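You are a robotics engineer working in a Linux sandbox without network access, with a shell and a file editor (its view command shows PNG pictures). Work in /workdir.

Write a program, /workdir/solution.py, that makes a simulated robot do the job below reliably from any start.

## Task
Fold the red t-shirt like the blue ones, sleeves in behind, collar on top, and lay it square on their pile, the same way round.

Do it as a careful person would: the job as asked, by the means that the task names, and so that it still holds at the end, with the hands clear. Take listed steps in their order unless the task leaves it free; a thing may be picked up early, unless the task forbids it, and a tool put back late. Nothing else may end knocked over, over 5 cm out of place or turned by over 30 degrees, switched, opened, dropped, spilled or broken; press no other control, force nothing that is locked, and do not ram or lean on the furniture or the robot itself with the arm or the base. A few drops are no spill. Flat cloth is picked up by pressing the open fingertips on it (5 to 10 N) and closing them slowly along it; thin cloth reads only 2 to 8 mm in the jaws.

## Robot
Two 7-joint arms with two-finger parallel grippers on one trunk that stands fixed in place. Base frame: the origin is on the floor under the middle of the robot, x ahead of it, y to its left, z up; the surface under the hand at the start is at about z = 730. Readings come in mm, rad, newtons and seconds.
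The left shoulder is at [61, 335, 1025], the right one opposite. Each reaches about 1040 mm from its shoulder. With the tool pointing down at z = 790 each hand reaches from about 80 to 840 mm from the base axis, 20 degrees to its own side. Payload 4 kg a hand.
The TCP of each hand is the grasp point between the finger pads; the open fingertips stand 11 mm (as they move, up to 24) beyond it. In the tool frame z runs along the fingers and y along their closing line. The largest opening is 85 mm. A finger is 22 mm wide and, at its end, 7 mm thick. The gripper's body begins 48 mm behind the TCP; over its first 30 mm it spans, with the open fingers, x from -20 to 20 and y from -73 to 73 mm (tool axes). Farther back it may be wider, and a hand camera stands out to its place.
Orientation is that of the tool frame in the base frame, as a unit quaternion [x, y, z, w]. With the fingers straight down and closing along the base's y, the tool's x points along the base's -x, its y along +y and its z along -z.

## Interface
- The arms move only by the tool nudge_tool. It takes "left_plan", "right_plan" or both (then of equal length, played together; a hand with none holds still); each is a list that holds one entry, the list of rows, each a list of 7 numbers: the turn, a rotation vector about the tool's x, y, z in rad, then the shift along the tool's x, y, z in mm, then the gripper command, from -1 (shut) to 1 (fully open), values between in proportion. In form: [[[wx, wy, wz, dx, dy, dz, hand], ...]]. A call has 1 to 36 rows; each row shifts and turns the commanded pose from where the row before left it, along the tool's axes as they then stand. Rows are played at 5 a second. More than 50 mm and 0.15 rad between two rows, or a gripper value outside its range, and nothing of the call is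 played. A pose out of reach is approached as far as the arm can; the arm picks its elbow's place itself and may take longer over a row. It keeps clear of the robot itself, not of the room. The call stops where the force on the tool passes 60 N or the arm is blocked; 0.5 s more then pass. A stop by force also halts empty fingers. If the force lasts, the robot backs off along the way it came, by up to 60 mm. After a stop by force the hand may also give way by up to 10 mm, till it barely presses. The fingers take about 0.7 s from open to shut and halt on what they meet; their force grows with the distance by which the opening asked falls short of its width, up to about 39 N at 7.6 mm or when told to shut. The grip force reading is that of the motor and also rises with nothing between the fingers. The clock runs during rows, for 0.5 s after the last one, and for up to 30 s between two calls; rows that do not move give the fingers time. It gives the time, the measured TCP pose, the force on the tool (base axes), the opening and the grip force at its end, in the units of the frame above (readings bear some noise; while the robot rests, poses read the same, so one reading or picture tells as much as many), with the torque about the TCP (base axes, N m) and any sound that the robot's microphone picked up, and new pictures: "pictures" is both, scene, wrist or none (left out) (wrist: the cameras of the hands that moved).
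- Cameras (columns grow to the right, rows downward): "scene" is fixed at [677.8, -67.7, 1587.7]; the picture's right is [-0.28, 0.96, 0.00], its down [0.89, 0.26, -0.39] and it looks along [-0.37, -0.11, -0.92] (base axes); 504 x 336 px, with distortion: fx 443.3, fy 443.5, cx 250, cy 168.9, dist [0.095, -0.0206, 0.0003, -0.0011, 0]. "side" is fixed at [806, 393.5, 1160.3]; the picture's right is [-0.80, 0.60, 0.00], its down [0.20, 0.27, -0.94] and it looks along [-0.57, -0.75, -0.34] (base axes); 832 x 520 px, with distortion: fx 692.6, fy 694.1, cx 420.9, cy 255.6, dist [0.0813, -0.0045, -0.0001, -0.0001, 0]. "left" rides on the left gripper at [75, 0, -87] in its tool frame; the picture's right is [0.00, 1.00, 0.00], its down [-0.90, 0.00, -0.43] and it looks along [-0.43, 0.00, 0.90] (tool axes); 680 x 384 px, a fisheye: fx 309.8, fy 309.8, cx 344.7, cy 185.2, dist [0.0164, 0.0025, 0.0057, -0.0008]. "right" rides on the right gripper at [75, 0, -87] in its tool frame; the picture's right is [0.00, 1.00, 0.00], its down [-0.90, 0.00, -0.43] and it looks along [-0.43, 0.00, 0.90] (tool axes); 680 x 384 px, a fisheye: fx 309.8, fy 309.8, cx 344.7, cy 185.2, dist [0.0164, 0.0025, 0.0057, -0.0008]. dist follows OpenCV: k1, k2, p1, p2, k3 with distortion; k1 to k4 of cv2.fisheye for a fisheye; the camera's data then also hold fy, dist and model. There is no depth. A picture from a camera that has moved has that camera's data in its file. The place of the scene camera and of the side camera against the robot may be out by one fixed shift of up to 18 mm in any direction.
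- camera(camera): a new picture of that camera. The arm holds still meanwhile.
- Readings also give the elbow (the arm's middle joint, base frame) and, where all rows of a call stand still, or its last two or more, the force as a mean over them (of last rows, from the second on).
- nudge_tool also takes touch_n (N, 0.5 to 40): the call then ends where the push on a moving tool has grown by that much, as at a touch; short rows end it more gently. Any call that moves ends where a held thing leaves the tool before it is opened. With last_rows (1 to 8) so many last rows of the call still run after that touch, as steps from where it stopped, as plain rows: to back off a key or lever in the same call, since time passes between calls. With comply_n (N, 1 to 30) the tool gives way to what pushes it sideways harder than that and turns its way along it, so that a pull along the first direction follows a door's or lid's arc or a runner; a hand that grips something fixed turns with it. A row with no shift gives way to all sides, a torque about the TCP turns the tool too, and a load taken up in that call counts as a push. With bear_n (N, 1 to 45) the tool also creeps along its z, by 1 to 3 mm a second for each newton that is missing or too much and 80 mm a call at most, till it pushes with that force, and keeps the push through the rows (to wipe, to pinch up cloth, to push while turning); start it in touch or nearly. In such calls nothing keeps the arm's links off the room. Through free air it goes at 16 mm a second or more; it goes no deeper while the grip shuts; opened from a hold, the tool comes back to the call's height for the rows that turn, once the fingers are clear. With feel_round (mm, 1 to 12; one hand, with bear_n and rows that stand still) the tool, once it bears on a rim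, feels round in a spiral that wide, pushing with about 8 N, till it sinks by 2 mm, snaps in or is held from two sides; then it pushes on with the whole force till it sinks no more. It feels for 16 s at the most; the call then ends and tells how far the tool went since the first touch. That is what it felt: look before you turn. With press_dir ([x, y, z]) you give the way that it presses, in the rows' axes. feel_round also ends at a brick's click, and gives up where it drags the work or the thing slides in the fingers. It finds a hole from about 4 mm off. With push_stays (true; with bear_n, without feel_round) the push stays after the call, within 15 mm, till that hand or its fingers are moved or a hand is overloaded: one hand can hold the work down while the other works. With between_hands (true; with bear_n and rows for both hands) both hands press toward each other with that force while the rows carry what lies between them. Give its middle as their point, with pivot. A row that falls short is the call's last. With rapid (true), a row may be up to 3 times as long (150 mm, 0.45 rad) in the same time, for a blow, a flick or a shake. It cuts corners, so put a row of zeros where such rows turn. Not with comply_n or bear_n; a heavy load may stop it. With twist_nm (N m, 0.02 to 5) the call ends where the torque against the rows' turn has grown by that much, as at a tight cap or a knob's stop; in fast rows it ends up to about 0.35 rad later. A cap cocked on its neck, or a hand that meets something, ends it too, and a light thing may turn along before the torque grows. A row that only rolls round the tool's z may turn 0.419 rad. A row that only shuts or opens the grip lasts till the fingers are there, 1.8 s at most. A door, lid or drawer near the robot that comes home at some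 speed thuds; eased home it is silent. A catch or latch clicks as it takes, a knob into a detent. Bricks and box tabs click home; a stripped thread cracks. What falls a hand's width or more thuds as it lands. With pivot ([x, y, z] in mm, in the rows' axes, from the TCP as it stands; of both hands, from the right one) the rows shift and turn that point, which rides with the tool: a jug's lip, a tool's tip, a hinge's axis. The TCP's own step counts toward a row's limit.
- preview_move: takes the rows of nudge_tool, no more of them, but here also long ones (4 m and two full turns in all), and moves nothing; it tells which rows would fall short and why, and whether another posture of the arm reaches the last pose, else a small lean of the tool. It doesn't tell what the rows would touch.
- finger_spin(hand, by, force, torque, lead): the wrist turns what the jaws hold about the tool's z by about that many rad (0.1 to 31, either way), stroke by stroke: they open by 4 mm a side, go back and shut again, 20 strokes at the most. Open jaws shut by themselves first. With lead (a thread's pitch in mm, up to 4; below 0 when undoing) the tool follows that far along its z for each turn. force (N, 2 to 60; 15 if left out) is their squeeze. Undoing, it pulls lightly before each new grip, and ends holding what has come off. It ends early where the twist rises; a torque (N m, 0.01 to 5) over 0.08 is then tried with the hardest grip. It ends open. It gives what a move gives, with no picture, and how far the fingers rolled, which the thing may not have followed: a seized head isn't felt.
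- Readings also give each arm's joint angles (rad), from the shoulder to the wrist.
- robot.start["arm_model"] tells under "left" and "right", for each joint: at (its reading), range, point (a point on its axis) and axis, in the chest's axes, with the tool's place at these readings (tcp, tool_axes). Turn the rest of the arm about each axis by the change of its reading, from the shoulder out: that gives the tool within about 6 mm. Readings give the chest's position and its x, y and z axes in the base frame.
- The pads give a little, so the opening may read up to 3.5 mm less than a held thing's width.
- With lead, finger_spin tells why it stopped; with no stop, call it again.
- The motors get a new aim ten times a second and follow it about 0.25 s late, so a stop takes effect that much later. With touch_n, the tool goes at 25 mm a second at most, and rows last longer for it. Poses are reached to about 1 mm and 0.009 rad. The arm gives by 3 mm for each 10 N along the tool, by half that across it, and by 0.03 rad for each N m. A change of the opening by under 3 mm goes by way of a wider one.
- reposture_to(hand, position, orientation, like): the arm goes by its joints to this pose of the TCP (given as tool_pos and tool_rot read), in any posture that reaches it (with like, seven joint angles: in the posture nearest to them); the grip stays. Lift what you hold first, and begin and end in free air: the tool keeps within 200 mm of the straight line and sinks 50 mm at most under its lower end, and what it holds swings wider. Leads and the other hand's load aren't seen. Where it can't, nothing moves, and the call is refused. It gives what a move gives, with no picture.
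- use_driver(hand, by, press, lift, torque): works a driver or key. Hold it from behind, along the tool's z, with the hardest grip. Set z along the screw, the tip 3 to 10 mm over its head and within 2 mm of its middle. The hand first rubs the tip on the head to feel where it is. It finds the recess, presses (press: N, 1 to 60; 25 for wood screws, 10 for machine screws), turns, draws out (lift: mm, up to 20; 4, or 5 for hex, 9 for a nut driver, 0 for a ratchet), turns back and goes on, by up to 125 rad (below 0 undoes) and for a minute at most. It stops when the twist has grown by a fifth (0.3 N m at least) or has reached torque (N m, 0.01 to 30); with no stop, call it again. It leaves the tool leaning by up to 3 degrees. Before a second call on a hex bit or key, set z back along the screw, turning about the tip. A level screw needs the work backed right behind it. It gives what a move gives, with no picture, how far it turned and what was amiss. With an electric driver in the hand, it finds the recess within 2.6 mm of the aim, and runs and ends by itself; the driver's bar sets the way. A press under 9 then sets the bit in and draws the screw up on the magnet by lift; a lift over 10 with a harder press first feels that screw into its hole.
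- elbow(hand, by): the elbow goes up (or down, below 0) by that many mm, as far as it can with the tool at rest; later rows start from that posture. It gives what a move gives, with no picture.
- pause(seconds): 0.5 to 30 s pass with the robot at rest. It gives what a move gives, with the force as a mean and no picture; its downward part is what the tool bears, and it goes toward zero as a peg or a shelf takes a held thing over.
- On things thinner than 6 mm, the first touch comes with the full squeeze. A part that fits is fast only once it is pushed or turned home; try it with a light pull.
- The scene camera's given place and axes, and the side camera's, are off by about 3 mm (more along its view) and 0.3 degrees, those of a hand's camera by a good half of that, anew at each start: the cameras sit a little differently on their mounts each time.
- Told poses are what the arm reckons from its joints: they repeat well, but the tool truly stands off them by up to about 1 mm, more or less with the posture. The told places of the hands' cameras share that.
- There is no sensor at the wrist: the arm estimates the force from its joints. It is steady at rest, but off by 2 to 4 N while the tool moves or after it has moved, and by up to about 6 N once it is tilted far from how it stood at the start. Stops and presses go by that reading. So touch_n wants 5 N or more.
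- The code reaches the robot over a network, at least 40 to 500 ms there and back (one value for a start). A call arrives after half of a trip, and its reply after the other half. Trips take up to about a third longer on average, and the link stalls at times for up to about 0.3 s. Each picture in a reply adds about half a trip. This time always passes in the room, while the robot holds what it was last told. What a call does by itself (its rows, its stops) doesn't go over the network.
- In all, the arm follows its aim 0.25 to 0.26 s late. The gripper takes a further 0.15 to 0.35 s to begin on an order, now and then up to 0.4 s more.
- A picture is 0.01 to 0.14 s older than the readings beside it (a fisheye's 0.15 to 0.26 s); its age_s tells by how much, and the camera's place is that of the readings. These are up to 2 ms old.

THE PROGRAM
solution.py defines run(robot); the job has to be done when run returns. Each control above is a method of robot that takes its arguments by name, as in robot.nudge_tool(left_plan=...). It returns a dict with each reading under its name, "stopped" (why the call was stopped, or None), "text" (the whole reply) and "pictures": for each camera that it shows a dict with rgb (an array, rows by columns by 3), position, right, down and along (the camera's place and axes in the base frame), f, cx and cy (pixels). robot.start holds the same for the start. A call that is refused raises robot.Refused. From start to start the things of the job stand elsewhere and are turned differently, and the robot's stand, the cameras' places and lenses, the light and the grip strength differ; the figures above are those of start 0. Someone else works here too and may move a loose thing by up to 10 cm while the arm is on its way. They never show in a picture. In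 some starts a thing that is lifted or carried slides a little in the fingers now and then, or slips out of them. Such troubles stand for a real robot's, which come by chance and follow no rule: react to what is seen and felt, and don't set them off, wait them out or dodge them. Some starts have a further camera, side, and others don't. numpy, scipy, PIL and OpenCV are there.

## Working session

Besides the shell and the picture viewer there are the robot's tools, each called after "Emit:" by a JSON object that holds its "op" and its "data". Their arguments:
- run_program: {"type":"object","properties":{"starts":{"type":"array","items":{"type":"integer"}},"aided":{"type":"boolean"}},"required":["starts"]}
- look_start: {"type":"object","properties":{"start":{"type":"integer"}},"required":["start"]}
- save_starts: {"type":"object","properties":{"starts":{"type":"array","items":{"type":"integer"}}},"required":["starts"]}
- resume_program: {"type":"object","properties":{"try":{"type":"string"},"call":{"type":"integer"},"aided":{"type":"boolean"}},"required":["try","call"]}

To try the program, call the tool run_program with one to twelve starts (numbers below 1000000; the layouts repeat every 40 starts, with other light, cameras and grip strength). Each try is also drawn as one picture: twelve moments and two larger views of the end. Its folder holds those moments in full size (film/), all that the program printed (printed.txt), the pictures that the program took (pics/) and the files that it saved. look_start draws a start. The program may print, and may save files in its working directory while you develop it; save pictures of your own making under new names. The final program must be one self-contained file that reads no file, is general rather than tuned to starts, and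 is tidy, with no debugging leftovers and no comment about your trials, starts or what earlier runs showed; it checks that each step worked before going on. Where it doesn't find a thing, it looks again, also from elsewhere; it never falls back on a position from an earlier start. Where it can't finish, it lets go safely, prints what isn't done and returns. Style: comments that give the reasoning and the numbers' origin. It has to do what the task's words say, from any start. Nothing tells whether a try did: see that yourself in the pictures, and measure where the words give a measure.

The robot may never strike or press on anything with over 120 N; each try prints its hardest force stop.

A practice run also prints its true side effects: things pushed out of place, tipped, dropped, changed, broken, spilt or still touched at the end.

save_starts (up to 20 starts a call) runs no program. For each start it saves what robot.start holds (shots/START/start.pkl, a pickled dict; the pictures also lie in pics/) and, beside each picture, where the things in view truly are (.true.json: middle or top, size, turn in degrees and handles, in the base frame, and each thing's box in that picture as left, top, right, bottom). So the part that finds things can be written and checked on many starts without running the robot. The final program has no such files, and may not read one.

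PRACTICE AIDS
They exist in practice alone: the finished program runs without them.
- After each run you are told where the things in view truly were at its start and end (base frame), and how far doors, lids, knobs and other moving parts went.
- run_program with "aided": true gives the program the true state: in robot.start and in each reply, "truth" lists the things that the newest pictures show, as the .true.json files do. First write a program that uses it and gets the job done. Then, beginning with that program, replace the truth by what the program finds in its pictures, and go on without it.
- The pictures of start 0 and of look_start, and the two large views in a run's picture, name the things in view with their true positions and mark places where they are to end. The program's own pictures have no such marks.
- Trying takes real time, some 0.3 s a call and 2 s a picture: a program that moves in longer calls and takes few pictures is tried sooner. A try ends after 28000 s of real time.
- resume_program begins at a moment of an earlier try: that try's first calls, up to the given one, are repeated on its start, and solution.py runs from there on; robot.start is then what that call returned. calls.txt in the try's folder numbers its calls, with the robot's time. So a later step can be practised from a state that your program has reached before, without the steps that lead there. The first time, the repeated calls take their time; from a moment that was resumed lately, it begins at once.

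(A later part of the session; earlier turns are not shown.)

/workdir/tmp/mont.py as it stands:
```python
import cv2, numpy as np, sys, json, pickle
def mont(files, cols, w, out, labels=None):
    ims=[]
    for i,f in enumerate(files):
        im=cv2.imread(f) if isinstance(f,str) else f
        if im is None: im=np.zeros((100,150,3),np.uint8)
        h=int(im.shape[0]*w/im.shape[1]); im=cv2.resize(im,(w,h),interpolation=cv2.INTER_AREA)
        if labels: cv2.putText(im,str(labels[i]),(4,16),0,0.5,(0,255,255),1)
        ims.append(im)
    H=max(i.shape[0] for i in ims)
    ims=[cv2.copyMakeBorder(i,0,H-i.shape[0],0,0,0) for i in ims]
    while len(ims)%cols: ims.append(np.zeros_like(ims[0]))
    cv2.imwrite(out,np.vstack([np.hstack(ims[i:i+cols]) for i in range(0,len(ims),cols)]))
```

```bash
cd /workdir && cat src/c_see.py src/d_shirt.py
```

```text
# ---------------------------------------------------------------------------------------------
# Seeing
# ---------------------------------------------------------------------------------------------
CELL = 2.0          # mm a pixel of the view from above: about what a hand camera resolves from 550 mm
CLOTH = 3.0         # the height of a shirt lying flat

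# The right half of the open gripper in its own camera's picture: columns from the middle, rows.
OWN_FINGER = np.array([(103, 226), (130, 226), (172, 280), (195, 297), (243, 293), (258, 315), (292, 384),
                       (0, 384), (0, 364), (64, 364), (100, 380), (124, 342), (96, 272)])


def disc(radius):
    size = 2 * int(radius / CELL) + 1
    return cv2.getStructuringElement(cv2.MORPH_ELLIPSE, (size, size))


def seen_from(picture, places, heights):
    """A fisheye picture's colours at these places, as parts of the bench's white, and their weights."""
    colour = np.log(cv2.GaussianBlur(picture["rgb"].astype(np.float32), (0, 0), 0.6) + 4)
    white = (colour[..., 1] > np.percentile(colour[..., 1], 80)) & (np.abs(colour[..., 0] - colour[..., 1]) < 0.25)
    colour = np.exp(colour - np.median(colour[white], axis=0)).astype(np.float32)

    ray = np.dstack([places.real, places.imag, BENCH_Z + heights]) - picture["position"]
    across = ray @ picture["right"] + 1j * (ray @ picture["down"])
    off_axis = np.arctan2(np.abs(across), ray @ picture["along"])
    pixel = unit(across) * off_axis * np.polyval([*picture["dist"][::-1], 1], off_axis ** 2)
    pixel[off_axis > 1.1] = -9
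    column = (picture["cx"] + picture["f"] * pixel.real).astype(np.float32)
    row = (picture["cy"] + picture["fy"] * pixel.imag).astype(np.float32)

    free = np.ones(colour.shape[:2], np.uint8)
    for side in (1, -1):
        cv2.fillPoly(free, [np.int32(OWN_FINGER * [side, 1] + [picture["cx"], 0])], 0)
    free = cv2.distanceTransform(np.pad(free, 1), cv2.DIST_L2, 3)[1:-1, 1:-1]
    # Steep and near views count most: there a fold's height shifts it least.
    far = np.linalg.norm(ray, axis=-1)
    weight = np.clip(cv2.remap(free, column, row, cv2.INTER_LINEAR) / 12 - 0.15, 0, 1) ** 2
    return cv2.remap(colour, column, row, cv2.INTER_LINEAR), weight * (ray[..., 2] / far) ** 16 * (400 / far) ** 4


def largest_patch(mask):
    """A mask's largest piece, with its holes (the print) filled."""
    mask = cv2.morphologyEx(mask.astype(np.uint8), cv2.MORPH_OPEN, disc(2))
    mask = cv2.morphologyEx(mask, cv2.MORPH_CLOSE, disc(4))
    outlines = cv2.findContours(mask, cv2.RETR_EXTERNAL, cv2.CHAIN_APPROX_NONE)[0]
    patch = np.zeros_like(mask)
    if outlines:
        cv2.drawContours(patch, [max(outlines, key=cv2.contourArea)], 0, 1, cv2.FILLED)
    return patch > 0


class Box(namedtuple("Box", "middle way length width")):
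    """A rectangle on the bench; `way` points along its length, to the collar where it has one."""

    @classmethod
    def around(cls, points):
        middle, (a, b), turn = cv2.minAreaRect(xy(points).astype(np.float32))
        return cls(complex(*middle), toward(turn if a > b else turn + 90), max(a, b), min(a, b))

    def local(self, at):
        return (at - self.middle) / self.way

    def outside(self, at):
        """How far places lie outside the rectangle; below 0 within it."""
        own = self.local(at)
        return np.maximum(np.abs(own.real) - self.length / 2, np.abs(own.imag) - self.width / 2)

    def corners(self):
        return self.middle + self.way * np.array([a * self.length + b * self.width
                                                  for a in (0.5, -0.5) for b in (0.5j, -0.5j)])


class View:
    """The bench between two corners as from straight above, pieced together from pictures."""

    def __init__(self, pictures, low, high, surface=lambda at: np.zeros(at.shape)):
        self.places = np.arange(high.real, low.real, -CELL)[:, None] + 1j * np.arange(high.imag, low.imag, -CELL)
        heights = surface(self.places) + CLOTH
        colours, weights = map(np.array, zip(*(seen_from(p, self.places, heights) for p in pictures)))
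        self.seen = weights.sum(0) > 0
        colour = (colours * weights[..., None]).sum(0) / (weights.sum(0)[..., None] + 1e-30)
        colour[~self.seen] = 1
        self.colour = colour  #DEV
        self.bright = colour[..., 1].astype(np.float32)
        # Log ratios to green don't change in a shadow. The red cloth reads about 0.55 and 0.15,
        # the blue -0.25 and 0.3; the bounds lie halfway to the bench's white.
        reddish, bluish = np.log(colour[..., 0] / colour[..., 1]), np.log(colour[..., 2] / colour[..., 1])
        self.tint = np.hypot(reddish, bluish)
        # A raised fold shows at another place in each picture, so only what is red in all good ones counts.
        agreed = np.all((colours[..., 0] > np.exp(0.27) * colours[..., 1]) | (weights <= 0.02 * weights.max(0)), axis=0)
        self.red = largest_patch(agreed & (reddish > 0.27) & (bluish > -0.03))
        self.any_blue = (reddish < -0.05) & (bluish - reddish > 0.27)
        self.blue = largest_patch(self.any_blue)

    def dark_lines(self):
        """How much darker than their surroundings narrow things are, from 0 to 1."""
        return 1 - self.bright / cv2.morphologyEx(self.bright, cv2.MORPH_CLOSE, np.ones((21, 21)))

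    def rim(self):
        """The red cloth's outline, where it is not merely the end of the pictures, and its outward normals."""
        outlines = cv2.findContours(self.red.astype(np.uint8), cv2.RETR_EXTERNAL, cv2.CHAIN_APPROX_NONE)[0]
        if not outlines:
            raise Setback("the red shirt was not seen")
        cells = tuple(max(outlines, key=len)[:, 0, ::-1].T)
        points = sum(np.roll(self.places[cells], k) for k in range(-2, 3)) / 5
        sense = np.sign(np.sum((points.conjugate() * np.roll(points, -1)).imag))
        normals = -1j * sense * unit(np.roll(points, -5) - np.roll(points, 5))
        true = cv2.erode(self.seen.astype(np.uint8), disc(6))[cells] > 0
        return points[true], normals[true]

    def rim_along(self, at, way):
        """Where the red cloth ends, going from a place on it along `way`."""
        own = (self.rim()[0] - at) / way
        ahead = own.real[(np.abs(own.imag) < 5) & (own.real > 0)]
        if not ahead.size:
            raise Setback("an edge of the shirt was not seen")
        return at + way * ahead.min()

    def print_on(self, cloth, near=None):
        """The middle of the shirts' round white print on this cloth, and what part of its ring shows."""
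        inner = cv2.erode(cloth.astype(np.uint8), disc(6)) > 0
        if not inner.any():
            return 0j, 0.0
        pale = inner & (self.bright > 1.25 * np.median(self.bright[inner])) & (self.tint < 0.6 * np.median(self.tint[inner]))
        ring = np.abs(np.hypot(*np.mgrid[-32:33, -32:33]) * CELL - PRINT_RADIUS) < 4
        shows = cv2.filter2D(cv2.dilate(pale.astype(np.float32), disc(2)), -1, ring / ring.sum(), borderType=cv2.BORDER_CONSTANT)
        if near is not None:
            shows *= np.abs(self.places - near) < 35
        best = shows > 0.9 * shows.max()
        return (self.places[best].mean(), shows.max()) if best.any() else (0j, 0.0)
    def keep(self, name, marks=(), dots=()):  #DEV
        im = np.clip(self.colour[..., ::-1] * 220, 0, 255).astype(np.uint8); hi = self.places[0, 0]  #DEV
        px = lambda z: (int((hi.imag - z.imag) / CELL), int((hi.real - z.real) / CELL))  #DEV
        for z in dots: cv2.circle(im, px(z), 1, (0, 255, 255), -1)  #DEV
        for z in marks: cv2.circle(im, px(z), 5, (0, 255, 0), 2)  #DEV
        View.count = getattr(View, "count", 0) + 1  #DEV
        cv2.imwrite(f"top_{View.count:02d}{name}_{int(hi.real)}_{int(hi.imag)}.png", im)  #DEV


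class Bench:
    """The room there is to work in: the bench's edge, two walls, the pile, and others' things."""

    def __init__(self, arms):
        self.arms = arms
        for hand in HANDS:
            arms.stand_upright(hand, eye(hand, 400 + 1j * SHOULDER[hand].imag, 590))
        # Rows of pictures across all that the arms can reach; more rows if the first don't show both piles.
        pictures = []
        for row, x in enumerate((350, 740, 550, 220)):
            pictures += arms.look({h: eye(h, x + 1j * SHOULDER[h].imag, 590) for h in HANDS})
            view = View(pictures, 100 - 1150j, 1120 + 800j)
            if row > 0 and min(view.red.sum(), view.blue.sum()) * CELL ** 2 > 150 ** 2:
                break
        else:
            raise Setback("the red shirt and the pile of blue ones were not both found")
        self.pile = Box.around(view.places[view.blue])
        self.pile_top = 30.0        # a first guess: two folded shirts
        self.find_edges(view)
        # Until a closer look, all is taken as free between the pile and a shirt's length from it.
        self.left = self.pile.corners().imag.max() + LENGTH
        nearer = self.look_over()
        self.measure_pile(pictures + nearer, nearer[1::2])
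        self.find_things(self.view(nearer))
        arms.floor = self.floor
        view.keep("wide", [self.near + 1j * self.right, self.back + 1j * self.left, *self.pile.corners()])  #DEV

    def find_edges(self, view):
        """The bench stands square to the robot. Floor shows before it, and a dark seam at each wall."""
        x, y = view.places[:, 0].real, view.places[0].imag
        pile = self.pile.corners()
        beside_pile = np.abs(y - pile.imag.max() - 330) < 220
        bench = (view.seen & (view.tint < 0.15) & (view.bright > 0.5)) | view.red
        self.near = x[(bench[:, beside_pile].mean(axis=1) < 0.5) & (x < self.pile.middle.real)].max(initial=x.min())
        dark = view.dark_lines()
        self.back = x[np.argmax(np.median(dark[:, beside_pile], axis=1) * (x > pile.real.max()))]
        on_bench = (x > self.near) & (x < self.back)
        self.right = y[np.argmax(np.percentile(dark[on_bench], 30, axis=0) * (y < self.pile.middle.imag))]

    def surface(self, at):
        """The height of what lies under the red shirt at these places."""
        return np.where(self.pile.outside(at) < 0, self.pile_top, 0.0)

    def floor(self, p):
        """Keeps the fingers off the pile. At its height they span 90 by 22 mm, and more if they lean."""
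        across = 1j * toward(p[ROLL].real)
        fingers = p[AT] + np.array([26 * across, -26 * across, -0.6 * p[LEAN]])
        return self.pile_top + 15 if self.pile.outside(fingers).min() < 20 else 0.0

    def view(self, pictures):
        return View(pictures, complex(self.near - 60, self.right), complex(self.back, self.left + 160), self.surface)

    def pile_view(self, pictures, height):
        """The pile and what lies round it, all taken to be at one height."""
        return View(pictures, self.pile.middle - 340 - 340j, self.pile.middle + 340 + 340j, lambda at: np.full(at.shape, height))

    def look_over(self):
        """Left and right pictures in turn. The right ones are from over the pile, where its sides don't show."""
        pictures = []
        for x, ahead in ((170, -130), (500, 180)):
            eyes = {"left": eye("left", complex(self.near + x, self.pile.middle.imag + 500), 520),
                    "right": eye("right", self.pile.middle + ahead, 520)}
            pictures += self.arms.look(eyes)
            for hand in HANDS:
                if self.arms.swing(hand) > 50:
                    self.arms.stand_upright(hand, eyes[hand])
        return pictures

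    def survey(self):
        """Views of the whole place of work and of the pile's top; notes where the pile now is."""
        pictures = self.look_over()
        self.follow_pile(self.pile_view(pictures[1::2], self.pile_top))
        return self.view(pictures), self.pile_view(pictures[1::2], self.pile_top + 8)

    def measure_pile(self, pictures, from_above):
        """The lines of sight to the pile's print meet at the height of its top."""
        sights = []
        for picture in pictures:
            view = self.pile_view([picture], self.pile_top)
            at, shows = view.print_on(view.seen & (self.pile.outside(view.places) < -25))
            if shows > 0.6:
                x, y, z = picture["position"]
                sights.append((at, (complex(x, y) - at) / (z - BENCH_Z - self.pile_top)))
        if not sights:
            raise Setback("the print on the pile was not seen")
        at, slope = np.array(sights).T
        slope -= slope.mean()
        self.pile_top -= np.sum(at * slope.conj()).real / (np.sum(np.abs(slope) ** 2) + 0.01)
        view = self.pile_view(from_above, self.pile_top)
        box = Box.around(view.places[view.blue])
        # The print lies below the middle of a folded shirt, away from the collar.
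        self.pile = box._replace(way=-box.way * np.sign(box.local(at.mean()).real))
        note("pile measured", self.pile.middle, angle(self.pile.way), box.length, box.width, "top", self.pile_top, "sights", len(sights))  #DEV

    def follow_pile(self, view):
        """The pile may be half covered: shift it by the least that leaves no blue outside it and no bench inside."""
        cloth = cv2.dilate((view.red | view.blue | view.any_blue).astype(np.uint8), disc(6)) > 0
        blue = view.places[cv2.erode(view.any_blue.astype(np.uint8), disc(4)) > 0][::3]
        bare = view.places[view.seen & ~cloth][::3]

        def shifted(change):
            return self.pile._replace(middle=self.pile.middle + complex(*change[:2]), way=self.pile.way * toward(change[2] / 3))

        def misfit(change):
            box = shifted(change)
            # Beside the collar, bench shows 12 mm deep within the box.
            return (np.clip(box.outside(blue), 0, 120).sum() + np.clip(-12 - box.outside(bare), 0, 120).sum()
                    + 5 * np.linalg.norm(change))
        self.pile = shifted(minimize(misfit, np.zeros(3), method="Nelder-Mead",
                                     options={"initial_simplex": 10 * np.eye(4, 3, -1), "xatol": 0.5, "fatol": 5}).x)
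        note("pile", self.pile.middle, angle(self.pile.way))  #DEV

    def find_things(self, view):
        """Whatever is tinted or dark on the bench, and is no shirt, must not be brushed."""
        at = view.places
        shirts = cv2.dilate(view.red.astype(np.uint8), disc(50)) > 0
        things = ((view.tint > 0.17) | (view.dark_lines() > 0.25)) & ~shirts & (at.imag > self.pile.corners().imag.max() + 60)
        things &= (at.real > self.near + 20) & (at.real < self.back - 40)
        things = cv2.morphologyEx(things.astype(np.uint8), cv2.MORPH_OPEN, disc(2)) > 0
        self.things = at[things]
        self.left = self.things.imag.min(initial=self.pile.corners().imag.max() + 700)
        note("bench near", self.near, "back", self.back, "right", self.right, "left", self.left)  #DEV

# ---------------------------------------------------------------------------------------------
# The shirt
# ---------------------------------------------------------------------------------------------
# Half of its outline, measured on the shirt lying flat, in its own frame: the real part runs up
# to the top of the shoulders, the imaginary part out from the middle line. Each name is that of
# the edge which begins at the point.
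OUTLINE = [("hem", -655 + 0j), ("side", -655 + 240j), ("armpit", -258 + 240j), ("cuff", -270 + 289j),
           ("sleeve", -145 + 363j), ("shoulder", -52 + 207j), ("neck", 78j), (None, -20 + 0j)]
LENGTH, HEM_CORNER, SHOULDER_END = 655.0, -655 + 240j, -52 + 207j
PRINT, PRINT_RADIUS = -235.0, 56.0      # the round print, which only the front has


def outline_samples():
    """Points 8 mm apart round the whole outline, their outward normals, and their edges' names."""
    points, normals, names = [], [], []
    for (name, a), (_, b) in zip(OUTLINE, OUTLINE[1:]):
        count = round(abs(b - a) / 8)
        points += [a + (b - a) * (k + 0.5) / count for k in range(count)]
        normals += [1j * unit(b - a)] * count
        names += [name] * count
    return np.append(points, np.conj(points)), np.append(normals, np.conj(normals)), np.array(names * 2)


POINTS, NORMALS, EDGES = outline_samples()
# Any straight fold looks like the side or the hem, but hardly anything like the notch of the armpit.
WORTH = np.select([np.isin(EDGES, ("side", "hem")), EDGES == "armpit"], [0.5, 3], 1)


def own_points(side):
    """The outline's points, mirrored so that those of the left (1) or right (-1) side have a positive imaginary part."""
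    return POINTS if side > 0 else POINTS.conj()


class Match(namedtuple("Match", "origin way gaps")):
    """The flat shirt's outline laid over a view, with the gap from each of its points to the cloth's rim."""

    @property
    def score(self):
        """One side lying flat from the neck to the hem scores about 115."""
        return WORTH @ np.clip((26 - self.gaps) / 18, 0, 1)

    def at(self, own, side=1):
        """The place of a point of the shirt, on its side to the left (1) or right (-1) of `way`."""
        return self.origin + self.way * (own if side > 0 else np.conj(own))

    def shows(self, side, *edges):
        """The part of these edges that lies about flat."""
        return np.mean(self.gaps[np.isin(EDGES, edges) & (own_points(side).imag > 0)] < 26)

    def shoulder_hold(self, side):
        """The own point, as near the shoulder's end as the edge lies flat, to take this side up by; or None."""
        own = own_points(side)
        edge = np.flatnonzero(np.isin(EDGES, ("sleeve", "shoulder")) & (own.imag > 0))
        flat = edge[np.convolve(self.gaps[edge] < 14, np.ones(7), "same") > 5.5]
        if not flat.size:
            return None
        best = flat[np.argmin(np.abs(own[flat] - SHOULDER_END))] % (len(POINTS) // 2)
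        return POINTS[best] - 20 * NORMALS[best]


class Rim:
    """The cloth's rim in a view. Any part of it may be a fold instead of an edge of the shirt."""

    def __init__(self, view):
        self.view = view
        self.points, self.normals = view.rim()
        self.tree = cKDTree(np.c_[xy(self.points), 25 * xy(self.normals)])

    def fit(self, origin, way, part=True, within=(40, 40, 30, 30, 24, 24, 24)):
        """Draw the outline, or a part of it, onto the rim by least squares, heeding ever nearer points only."""
        for bound in within:
            points, facing = origin + way * POINTS, way * NORMALS
            gaps, nearest = self.tree.query(np.c_[xy(points), 25 * xy(facing)])
            found = (gaps < bound) & part
            if found.sum() < 8:
                break
            points, facing = points[found], facing[found]
            centre = points.mean()
            effect = np.c_[xy(facing), ((points - centre).conj() * facing).imag / 200]
            error = ((self.points[nearest[found]] - points) * facing.conj()).real
            dx, dy, arc = np.linalg.solve(effect.T @ effect + 0.3 * np.eye(3), effect.T @ error)
            turn = np.exp(1j * arc / 200)
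            origin, way = centre + (origin - centre) * turn + complex(dx, dy), way * turn
        return Match(origin, way, gaps)

    def match(self):
        """The whole outline's best fit."""
        # Each pair of a rim point and an outline point votes for a turn and a place of the shirt's middle.
        way = self.normals[::4, None] / NORMALS
        middle = self.points[::4, None] - way * (POINTS + LENGTH / 2)
        votes = np.stack([angle(way) / 6, middle.real / 24, middle.imag / 24], -1).reshape(-1, 3).round()
        guesses, counts = np.unique(votes, axis=0, return_counts=True)
        matches = [self.fit(24 * complex(x, y) + toward(6 * turn) * LENGTH / 2, toward(6 * turn))
                   for turn, x, y in guesses[np.argsort(-counts)[:120]]]
        # Crumpled cloth draws in, so little of it lies outside the true outline; and a print shows where that has it.
        cloth = self.view.places[self.view.red][::37]
        mark, shows = self.view.print_on(self.view.red)

        def merit(match):
            own = (cloth - match.origin) / match.way
            nearest = np.abs(own[:, None] - POINTS).argmin(axis=1)
            outside = np.mean(((own - POINTS[nearest]) / NORMALS[nearest]).real > 25)
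            return match.score - 80 * outside + 25 * (shows > 0.4 and abs(match.at(PRINT) - mark) < 50)
        return max(matches, key=merit)

    def hem_corner(self, match, side):
        """A fit to one hem corner alone, as the cloth may lie a little askew; None if that doesn't lie flat."""
        far = np.abs(own_points(side) - HEM_CORNER)
        corner = self.fit(match.origin, match.way, far < 220, (70, 50, 30, 22, 16, 16))
        flat = min(np.mean(corner.gaps[(far < 130) & (EDGES == edge)] < 14) for edge in ("hem", "side"))
        note("   corner flat", flat * 100, "off", abs(corner.at(HEM_CORNER, side) - match.at(HEM_CORNER, side)), "turn", angle(corner.way / match.way))  #DEV
        return corner if flat > 0.75 and abs(corner.at(HEM_CORNER, side) - match.at(HEM_CORNER, side)) < 58 else None


class Tip(namedtuple("Tip", "at inward")):
    """A tip of the cloth's rim, and the way into the cloth from there."""

    @classmethod
    def of(cls, view, at):
        return cls(at, unit(view.places[view.red & (np.abs(view.places - at) < 30)].mean() - at))

    def within(self, depth):
        return self.at + depth * self.inward


def tips_of(view):
    """The rim's tips: the sharpest first, and of two alike the one nearer the right hand."""
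    rim, _ = view.rim()
    # A square corner covers a quarter of a circle round its tip, a straight edge a half.
    cover = cKDTree(xy(view.places[view.red])).query_ball_point(xy(rim), 40, return_length=True) * CELL ** 2 / (np.pi * 40 ** 2)
    tips = []
    for point in rim[np.argsort(cover + 0.0007 * rim.real + 0.0003 * rim.imag)]:
        if all(abs(point - other) > 70 for other in tips):
            tips.append(point)
    return [Tip.of(view, tip) for tip in tips[:12]]
```

```bash
cd /workdir && cat src/e_steps.py src/f_run.py
```

```text
# ---------------------------------------------------------------------------------------------
# The steps
# ---------------------------------------------------------------------------------------------
# Cloth that hangs from the hands is laid flat by lowering them along a 45 degree line: it then
# neither slides nor buckles, and the face that looks the way they go comes to lie downward.
LAYING = 30.0       # mm a row while laying


def spot(hand, at, bench, way=None):
    """A pinch at a point, closing across `way` if the hand can stand upright there.

    Else it leans outward about its closing line, so that both fingertips press. By the back wall
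    it must: a lean of 28 degrees draws the camera back over the fingertips.
    """
    out = outward(hand, at)
    lean = max(lean_needed(hand, at, 0), 28 if at.real > bench.back - 150 else 0)
    if lean > 50:
        raise Setback(f"the {hand} hand cannot get down to the cloth")
    turn = (angle(way / out) + 90) % 180 - 90 if way and lean == 0 else 0
    return pose(at, 0, angle(out) + turn, lean * out)


def ridge(hand, at, way, lean=0):
    """A pinch that raises a ridge along `way`, the camera standing out that way too.

    The hand leans along the ridge by as near to `lean` as reach allows. A lean across it
    lifts one fingertip off the cloth, so that counts five times as much, and stays small.
    """
    along, across = np.meshgrid(np.arange(-24, 43, 3), np.arange(-14, 15))
    leans = (along + 1j * across) * way
    cost = np.where(in_reach(hand, at, 0, leans), np.abs(along - lean) + 5 * np.abs(across), np.inf)
    if np.isinf(cost.min()):
        raise Setback(f"the {hand} hand cannot get down to the cloth")
    return pose(at, 0, nearest_turn(angle(way), angle(outward(hand, at))), leans.flat[np.argmin(cost)])


def on_one_level(bench, choices, way):
    """The first of these places for a ridge along `way` where the pile's edge doesn't lift one fingertip."""
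    levels = bench.pile.outside(choices[:, None] + 21j * way * np.array([1, -1]))
    return choices[np.argmax(np.minimum(np.maximum(levels.min(axis=1), -levels.max(axis=1)), 22))]


def shortfall(hand, at, height, way):
    """By how far a place must be shifted along `way` for the hand to get there with room to spare."""
    return next((shift for shift in range(0, 600, 10)
                 if np.isfinite(lean_needed(hand, at + shift * way + 25 * outward(hand, at), height))), 600)


def tucked(hand, at, height):
    """A plain pose with a lean that draws the camera back over the fingertips, away from a wall."""
    return plain(hand, at, height) + pose(0, 0, 0, 28 * outward(hand, at))


def abreast(x, y, span, height):
    """Poses of both hands side by side, the left one at (x, y)."""
    return {"left": plain("left", complex(x, y), height), "right": plain("right", complex(x, y - span), height)}


def span_of(arms):
    left, right = (arms.pose(h) for h in HANDS)
    return np.hypot(*np.abs(left - right)[[AT, HEIGHT]])


def trailing_tip(arms, bench, view):
    """The end of the cloth that trails to the left; it is looked at again if the picture may cut it off."""
    for _ in range(3):
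        if not view.red.any():
            break
        cloth = view.places[view.red]
        tip = cloth[np.argmax(cloth.imag)]
        if view.seen[np.abs(view.places - tip) < 25].all():
            view.keep("tail", [tip])  #DEV
            return Tip.of(view, tip)
        view = bench.view(arms.look({"left": eye("left", tip, 470)}))
    raise Setback("the shirt's trailing end was not seen")


def open_out(arms, bench, corner):
    """Take a crumpled shirt by a corner, and work along to a hold on one side's shoulder and hem."""
    # Hung from a hem corner the shirt is 790 mm long, and its lowest point is the opposite sleeve.
    # Drawn over the bench, that point trails last, where the other hand can pinch it.
    hang = complex(bench.near + 320, bench.left - 150)
    hang -= 1j * shortfall("right", hang, 825, -1j)
    aside = complex(hang.real - 60, max(hang.imag, corner[AT].imag) + 340)
    arms.pinch({"right": corner}, others={"left": plain("left", aside, 370, OPEN)})
    arms.move({"right": arms.pose("right", up=150)}, {"right": plain("right", hang, 815)}, settle=3)
    pictures = arms.look({"right": plain("right", hang - 600j, 340), "left": eye("left", hang - 130j, 470)})
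    arms.check_hold("right")
    tail = trailing_tip(arms, bench, bench.view(pictures[1:]))
    arms.pinch({"left": spot("left", tail.within(22), bench)})

    # Held by the two, the shirt hangs doubled, and its deeper half (550 mm with the sag) ends in the
    # other sleeve. The hands keep their distance: that much the cloth between them is known to allow.
    span = span_of(arms)
    x, y = max(bench.near + 50, 330), bench.left - 70
    arms.move({"left": arms.pose("left", up=120)}, abreast(x, y, span, 610), settle=3)
    end = complex(x + 480, y - 60)
    arms.move(abreast(x + 20, y, span, 540), abreast(x + 410, y, span, 170), {"left": tucked("left", end, 25)}, step=LAYING)
    arms.check_hold(*HANDS)
    arms.release("left")
    view = bench.view(arms.look({"left": eye("left", complex(x + 250, y - span / 2), 530)}))
    match = Rim(view).match()
    held = arms.pose("right")[AT]
    side = min((1, -1), key=lambda side: abs(match.at(HEM_CORNER, side) - held))
    shoulder = match.shoulder_hold(side)
    note("diagonal: span", span, "score", match.score, "way", angle(match.way), "side", side, "corner off", abs(match.at(HEM_CORNER, side) - held), "shoulder", shoulder)  #DEV
    view.keep("diag", [match.at(shoulder, side)] if shoulder else [], match.at(POINTS)[match.gaps < 14])  #DEV
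    # If the right hand has a hem corner, the body runs 40 degrees off the fold, and that side's sleeve lies flat.
    as_meant = abs(angle(match.way) - 130) < 22 and abs(match.at(HEM_CORNER, side) - held) < 210
    if as_meant and shoulder and match.score > 70 and match.shows(side, "cuff") > 0.5:
        arms.pinch({"left": spot("left", match.at(shoulder, side), bench)})
        lay_side(arms, bench, abs(shoulder - HEM_CORNER) - 32)
    else:
        arms.move({"right": tucked("right", held + 110, 35)}, step=LAYING)
        arms.release("right")
        pass_on(arms, bench, end)


def pass_on(arms, bench, tip):
    """Draw the tip that the left hand had out toward the right one, which begins anew with it.

    Having hung lowest, it is a hem corner, or else a sleeve: then a hem corner hangs lowest next time.
    """
    note("pass_on")  #DEV
    place = complex(max(bench.near + 70, 330), bench.left - 280)
    aside = plain("right", complex(400, min(place.imag - 380, -335)), 350, OPEN)
    arms.pinch({"left": spot("left", tip, bench)}, others={"right": aside})
    arms.move({"left": arms.pose("left", up=200)}, {"left": plain("left", place + 150 * unit(tip - place), 170)},
              {"left": plain("left", place, 15), "step": LAYING})
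    arms.check_hold("left")
    arms.release("left")


def turn_over(arms, bench, shoulder, corner, span):
    """Take up a side by its shoulder and hem corner, and lay the shirt out anew."""
    arms.pinch({"left": spot("left", shoulder, bench), "right": corner})
    lay_side(arms, bench, span)


def lay_side(arms, bench, span):
    """Lay the shirt, held by one side, from the back toward the robot: its other side comes out flat."""
    # The collar hangs 95 mm beyond the left hand. It may pass the things on the left behind, where they stand farther off.
    y = bench.left - 65
    x = bench.back - 100
    x -= shortfall("left", complex(x, y), 650, -1)
    arms.move({h: arms.pose(h, up=130) for h in HANDS}, abreast(x, y, span - 10, 650), settle=3)
    span = arms.tighten()
    # The sleeve hangs 560 mm deep. Only the far half must be flat: over the last stretch the
    # left hand draws away from those things, and the rest sinks in folds.
    arms.move(abreast(x - 15, y, span, 565), abreast(x - 350, y, span, 240),
              abreast(x - 480, y - 90, span - 90, 30), step=LAYING)
    arms.check_hold(*HANDS)
    arms.release(*HANDS)


class Line:
    """A fold line held taut between the hands, which turn with it so as not to twist the cloth."""

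    def __init__(self, arms, stretch, lean=0):
        self.arms, self.lean = arms, lean
        left, right = self.start = np.array([arms.pose(h) for h in HANDS])
        self.middle, self.way = (left[AT] + right[AT]) / 2, unit(left[AT] - right[AT])
        self.span = abs(left[AT] - right[AT]) + stretch

    def at(self, middle, height, way):
        return {hand: pose(middle + end * self.span * way, height, p[ROLL] + angle(way / self.way), -self.lean * way)
                for hand, end, p in zip(HANDS, (0.5, -0.5), self.start)}

    def carry(self, clear, middle, height, way):
        """Lift it straight to `clear`, and take it to hang still at a place, turning in small steps."""
        parts = np.linspace(0, 1, 5)[1:]
        self.arms.move(self.at(self.middle, clear, self.way),
                       *(self.at(self.middle + (middle - self.middle) * part, clear + (height - clear) * part,
                                 self.way * toward(angle(way / self.way) * part)) for part in parts), settle=4)
        self.span = self.arms.tighten()


def place_for_strip(bench, side, width):
    """The middle and direction with which the strip best fits the free room, aslant.

    Aslant, the hands can take it side by side afterward. Each cost is a trespass in mm, weighted.
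    """
    way, x, y = np.meshgrid(toward(np.arange(30, 61, 5)), np.arange(200, 460, 10), np.arange(150, 550, 10))
    way, middle = way.ravel(), (bench.near + x + 1j * (bench.left - y)).ravel()
    outline = (np.linspace(-345, 345, 15)[:, None] + np.array([-0.5j, 0.5j]) * (width + 20)).ravel()
    cloth = middle[:, None] + way[:, None] * outline
    # The holds farthest from their shoulders: the left hand's now, and the right hand's in the cross fold.
    left_far = np.abs(middle + way * (295 + 0.5j * side * width) - SHOULDER["left"])
    right_far = np.abs(middle - way * (25 + 0.4j * width) - SHOULDER["right"])

    def over(excess):
        return np.maximum(excess, 0).reshape(len(middle), -1).max(axis=1)
    cost = (over(bench.near - 30 - cloth.real) + 3 * over(cloth.real - bench.back + 40)
            + 3 * over(cloth.imag - bench.left - 45) + 0.5 * np.maximum(10 - bench.pile.outside(cloth), 0).sum(axis=1)
            + 0.2 * over(left_far - 800) + 2 * over(left_far - 930) + 1.5 * over(right_far - 725) + 0.2 * angle(way))
    if bench.things.size:
        cost += 2 * over(50 - cKDTree(xy(bench.things)).query(xy(cloth))[0])
    best = np.argmin(cost)
    note("strip at", middle[best] - complex(bench.near, bench.left), angle(way[best]), "cost", cost[best])  #DEV
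    return middle[best], way[best]


def fold_lengthwise(arms, bench, view, match, corner, side):
    """Fold both sides, with their sleeves, in behind, in one move.

    Pinched up along one fold line, that side drops behind the front. The far side hangs lowest:
    it is laid down going backward, and the front is then laid forward over it.
    """
    width = bench.pile.width + 3
    # The cloth may lie a little drawn in, so the upper pinch is measured from the shoulder's edge as it lies.
    upper = view.rim_along(match.at(-120 + 0.5j * width, side), match.way) - 22 * match.way
    lower = on_one_level(bench, corner.at(np.arange(20, 75, 5) - LENGTH + 0.5j * width, side), match.way)
    # The cameras stand out toward the collar, where they end on top as the hands lean; unless the wrist can't roll so far.
    camera = match.way * (1 if abs(angle(match.way / outward("left", upper))) < 145 else -1)
    note("J pinch", upper, lower, "u", ((lower - match.origin) / match.way).real, "off pile", bench.pile.outside(lower))  #DEV
    arms.pinch({"left": ridge("left", upper, camera), "right": ridge("right", lower, match.way)})
    line = Line(arms, stretch=-10)
    middle, way = place_for_strip(bench, side, width)
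    forward = 1j * side * way
    end = middle + forward * width / 2 + way * (LENGTH / 2 + ((line.middle - match.origin) / match.way).real)
    # The sleeve's tip hangs 363 mm and half the width below the hands. They turn back where the
    # far fold line has reached the bench: 25 mm beyond it and 15 mm higher, as the cloth bends in a curve.
    turning = end - forward * (width + 25)
    line.carry(250, turning + forward * 235, width + 250, way)
    arms.move(line.at(turning, width + 15, way), line.at(end - forward * 25, 25, way),
              {**line.at(end, 8, way), "step": 14}, step=28)
    arms.check_hold(*HANDS)
    arms.release(*HANDS)


def fold_across(arms, bench, view, strip):
    """Pinch the strip up where its cross fold belongs, and lay it on the pile, the hem end beneath."""
    pile, length = bench.pile, bench.pile.length + 5
    own = strip.local(view.places[view.red])
    fold = own.real.max() - length
    across = own.imag[np.abs(own.real - fold) < 15]
    # Both hands lean to the right: that keeps the right one's camera off the wall beside the pile.
    arms.pinch({hand: ridge(hand, strip.middle + strip.way * complex(fold, edge), -1j * strip.way, lean=21)
                for hand, edge in zip(HANDS, (across.max() - 24, across.min() + 24))})
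    line = Line(arms, stretch=-10, lean=30)
    way = 1j * pile.way
    end = pile.middle - pile.way * length / 2
    hang = end + pile.way * (length + 45)
    height = bench.pile_top + length + 40
    # Where the left hand can't reach, the shirt is laid short of the pile and drawn on afterward.
    short = way * max(shortfall("left", at + way * line.span / 2, up, way) for at, up in ((hang, height), (end, 50)))
    note("cross: short", abs(short), "span", line.span)  #DEV
    line.carry(height, hang + short, height, way)
    arms.move(line.at(end + short + pile.way * 25, bench.pile_top + 35, way),
              {**line.at(end + short, bench.pile_top + 17, way), "step": 14}, step=28)
    arms.check_hold(*HANDS)
    arms.release(*HANDS)


def draw_square(arms, bench, packet):
    """Draw the folded shirt toward its place by the middle of the edge that leads."""
    pile = bench.pile
    error = (pile.middle - packet.middle) / packet.way
    if abs(error.imag) > abs(error.real):
        grip = 1j * np.sign(error.imag) * (packet.width / 2 - 26)
    else:
        grip = np.sign(error.real) * (packet.length / 2 - 26)
    at, to = packet.middle + packet.way * grip, pile.middle + pile.way * grip
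    arms.pinch({"right": ridge("right", at, 1j * packet.way, lean=-6)})
    held = arms.pose("right")
    arms.move({"right": held + pose(0, 8, 0)}, {"right": held + pose(to - at, 8, angle(pile.way / packet.way))}, step=15)
    arms.check_hold("right")
    arms.release("right")


def let_go(arms, bench):
    """After a setback: put down what the hands still hold, over the free room, and get clear."""
    holding = [h for h in HANDS if arms.holds(h)]
    empty = [h for h in HANDS if h not in holding]
    try:
        if empty:
            arms.move({h: arms.pose(h, up=max(0, 200 - arms.pose(h)[HEIGHT].real), gap=OPEN) for h in empty})
        if holding:
            # Two hands draw a fifth nearer each other, in case the cloth between them is overstretched.
            now = np.array([arms.pose(h) for h in holding])
            places = complex(bench.near + 330, bench.left - 340) + 0.8 * (now[:, AT] - now[:, AT].mean())
            aside = {h: plain(h, complex(380, SHOULDER[h].imag + (150 if h == "left" else -50)), 400, OPEN) for h in empty}
            arms.move({**aside, **{h: plain(h, at, max(now[:, HEIGHT].real.mean(), 150)) for h, at in zip(holding, places)}},
                      {h: plain(h, at, 90) for h, at in zip(holding, places)})
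    except Setback as why:
        print(f"While putting the shirt down, {why}.")
        note("let_go:", why)  #DEV
    try:
        if holding:
            arms.release(*holding)
    except Setback as why:
        print(f"While letting go, {why}.")
        note("let_go2:", why)  #DEV


# ---------------------------------------------------------------------------------------------
# Choosing the step
# ---------------------------------------------------------------------------------------------
def folded(view, pile, length):
    """The box round the red shirt if it lies neatly folded to about this length, print up; else None."""
    if view.red.sum() * CELL ** 2 < 120 ** 2:
        return None
    box = Box.around(view.places[view.red])
    fills = view.red.sum() * CELL ** 2 / (box.length * box.width)
    mark, shows = view.print_on(view.red)
    box = box._replace(way=box.way * (1 if box.local(mark).real * (box.length - 2 * abs(PRINT)) > 0 else -1))
    note("SEE box", box.middle, angle(box.way), box.length, box.width, "fills", round(float(fills), 3) * 100, "print", box.local(mark), shows * 100)  #DEV
    square = fills > 0.86 and abs(box.width - pile.width) < 30 and abs(box.length / length - 1) < 0.09
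    return box if square and shows > 0.7 and abs(box.local(mark).imag) < 22 else None


def misfit(packet, pile):
    """The most by which a corner of the folded shirt lies off the pile's, along or across it."""
    return np.abs(xy((packet.corners() - pile.corners()) / pile.way)).max()


def fitting_steps(bench, turn):
    """Look, and give the steps that fit what is seen, the best first, each with its arguments; None when done."""
    view, top = bench.survey()
    packet = folded(top, bench.pile, bench.pile.length)
    if packet:
        top.keep("packet", [*bench.pile.corners()], packet.corners())  #DEV
        note("PACKET misfit", misfit(packet, bench.pile), (packet.corners() - bench.pile.corners()) / bench.pile.way)  #DEV
        if misfit(packet, bench.pile) < 18:
            yield None
        yield draw_square, packet
    strip = folded(view, bench.pile, LENGTH)
    if strip and -20 < angle(strip.way) < 75:
        view.keep("strip", [], strip.corners())  #DEV
        yield fold_across, view, strip

    rim = Rim(view)
    match, tips = rim.match(), tips_of(view)
    side = max((1, -1), key=lambda side: match.shows(side, "side", "sleeve", "shoulder"))
    corner = rim.hem_corner(match, side)
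    shoulder = match.shoulder_hold(side)
    front = view.print_on(view.red, near=match.at(PRINT))[1]
    note("MATCH score", match.score, "way", angle(match.way), "side", side, "corner", 100 * bool(corner), "shoulder", shoulder, "front", front * 100, {e: int(100 * match.shows(side, e)) for e in ("hem", "side", "armpit", "cuff", "sleeve", "shoulder", "neck")})  #DEV
    view.keep("see", [match.at(PRINT), tips[0].at], match.at(POINTS)[match.gaps < 14])  #DEV
    flat = match.score > 75 and (match.shows(side, "armpit") > 0.5 or front > 0.4)
    if flat and shoulder and 15 < angle(match.way) < 150:
        if front > 0.2 and corner and match.shows(side, "shoulder") > 0.5:
            yield fold_lengthwise, view, match, corner, side
        # Where the hem corner doesn't lie flat, it is most likely the sharpest tip thereabouts.
        holds = [tip.within(20) for tip in tips if abs(tip.at - match.at(HEM_CORNER, side)) < 130]
        if corner:
            holds = [on_one_level(bench, corner.at(HEM_CORNER + np.arange(18, 70, 5) - 26j, side), match.way)]
        if holds:
            span = min(abs(shoulder - HEM_CORNER) - 28, abs(match.at(shoulder, side) - holds[0]))
            yield turn_over, match.at(shoulder, side), ridge("right", holds[0], match.way), span
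    # A true hem corner is the best to begin with. Mere tips are taken in turn, lest a bad one be tried for ever.
    starts = [(corner.at(HEM_CORNER + 17 - 17j, side), None)] if flat and corner else []
    starts += [(tip.within(12), tip.inward) for tip in tips[turn // 2 % 3:]]
    for at, way in starts:
        if lean_needed("right", at, 0) < 45 and at.real > bench.near + 20 and abs(bench.pile.outside(at)) > 30:
            yield open_out, spot("right", at, bench, way)
    raise Setback("no corner of the shirt is within reach")


def run(robot):
    arms = Arms(robot)
    DEV_T0[0] = arms.reading["time"]  #DEV
    try:
        bench = Bench(arms)
    except Setback as why:
        print(f"The shirt is not folded: {why}.")
        return
    taken, setbacks = [], 0
    for _ in range(STEPS):
        if arms.reading["time"] > DEV_T0[0] + DEV_T and not (taken and taken[-1] in (fold_across, draw_square)): break  #DEV
        try:
            for choice in fitting_steps(bench, setbacks):
                if choice is None:
                    print("The red shirt lies folded on the pile.")
                    note("DONE")  #DEV
                    return
                # A step that has led nowhere four times running gives way to the next best.
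                step, *arguments = choice
                if step is open_out or taken[-4:].count(step) < 4:
                    break
            taken.append(step)
            note("STEP", step.__name__)  #DEV
            step(arms, bench, *arguments)
            setbacks = 0
        except Setback as why:
            setbacks += 1
            print(f"Trying again, since {why}.")
            note("SETBACK", why)  #DEV
            let_go(arms, bench)
    print("The red shirt does not lie folded on the pile: it did not come right in the steps allowed.")
STEPS = 12  #DEV
DEV_T0, DEV_T = [0], 180  #DEV
```

```bash
cd /workdir && cat build.sh tmp/v.py | head -80; ls; ls -d runs/* tries/* 2>/dev/null | tail -15
```

```text
#!/bin/bash
cd /workdir; cat src/a_head.py src/b_arms.py src/c_see.py src/d_shirt.py src/e_steps.py src/f_run.py "$@" > solution.py; python3 -m py_compile solution.py && wc -l solution.py
import sys,glob,os; sys.path.insert(0,'/workdir/tmp')
from mont import *
from geo import *
exec(open('/workdir/dev/known.py').read())
def pics(d,c='*'): return [f for f in sorted(glob.glob(f'/workdir/runs/{d}/pics/*_{c}.png')) if 'scene' not in f and 'side' not in f or c in('scene','side')]
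def sid(d): return int(d.split('start')[1].split('_')[0])%40
def top(d,i=-1,c='*',res=2,z=732):
    f=pics(d,c)[i]; k=KNOWN[sid(d)][1]; b=dict(x0=k[0]-220,x1=k[0]+600,y0=k[1]-1000,y1=k[1]+120,res=res)
    im=grid(ortho(load(f),z=z,**b),**b); cv2.putText(im,d+' '+os.path.basename(f),(30,im.shape[0]-8),0,0.5,(255,255,0),1); return im
def raw(d,i=-1,c='*'):
    f=pics(d,c)[i]; im=cv2.imread(f); cv2.putText(im,d+' '+os.path.basename(f),(30,im.shape[0]-8),0,0.6,(255,255,0),1); return im
def runs(n): return sorted([os.path.basename(p) for p in glob.glob(f'/workdir/runs/{n:03d}_*')],key=sid)
def show(ims,cols,w=None): mont(ims,cols,w or ims[0].shape[1],'/workdir/tmp/a.png')
def tops(d,name,scale=1.0,g=True):
    f=sorted(glob.glob(f'/workdir/runs/{d}/top_{name}_*.png'))
    if not f: return np.zeros((380,550,3),np.uint8)
    f=f[0]; x1,y1=map(int,f[:-4].split('_')[-2:]); im=cv2.imread(f); res=2/scale
    im=cv2.resize(im,None,fx=scale,fy=scale,interpolation=cv2.INTER_CUBIC if scale>1 else cv2.INTER_AREA)
    if g: grid(im,x0=x1-im.shape[0]*res+res,x1=x1,y0=y1-im.shape[1]*res+res,y1=y1,res=res)
    cv2.putText(im,d+' '+name,(30,im.shape[0]-8),0,0.5,(255,255,0),1); return im
def T(d,name,k=0,w=440,crop=None):
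    f=sorted(glob.glob(f'/workdir/runs/{d}/top_[0-9][0-9]{name}_*.png'))
    if len(f)<=k: return np.zeros((int(w*760/1160),w,3),np.uint8)
    im=cv2.imread(f[k])
    im=cv2.resize(im,(w,int(w*760/1160)),interpolation=cv2.INTER_AREA if w<580 else cv2.INTER_CUBIC)
    cv2.putText(im,d[4:]+' '+os.path.basename(f[k]).split('_')[1],(4,im.shape[0]-5),0,0.45,(255,255,0),1); return im
def seq(d,w=440):
    n=len(glob.glob(f'/workdir/runs/{d}/top_*.png')); return [T(d,'*',k,w) for k in range(n) if 'wide' not in sorted(glob.glob(f'/workdir/runs/{d}/top_*.png'))[k]]
__pycache__
build.sh
dev
pics
runs
shots
solution.py
src
start0
tmp
runs/014_start66
runs/014_start74
runs/014_start77
runs/015_start101
runs/015_start102
runs/015_start81
runs/015_start83
runs/015_start85
runs/015_start89
runs/015_start91
runs/015_start92
runs/015_start93
runs/015_start95
runs/015_start96
runs/015_start98
```

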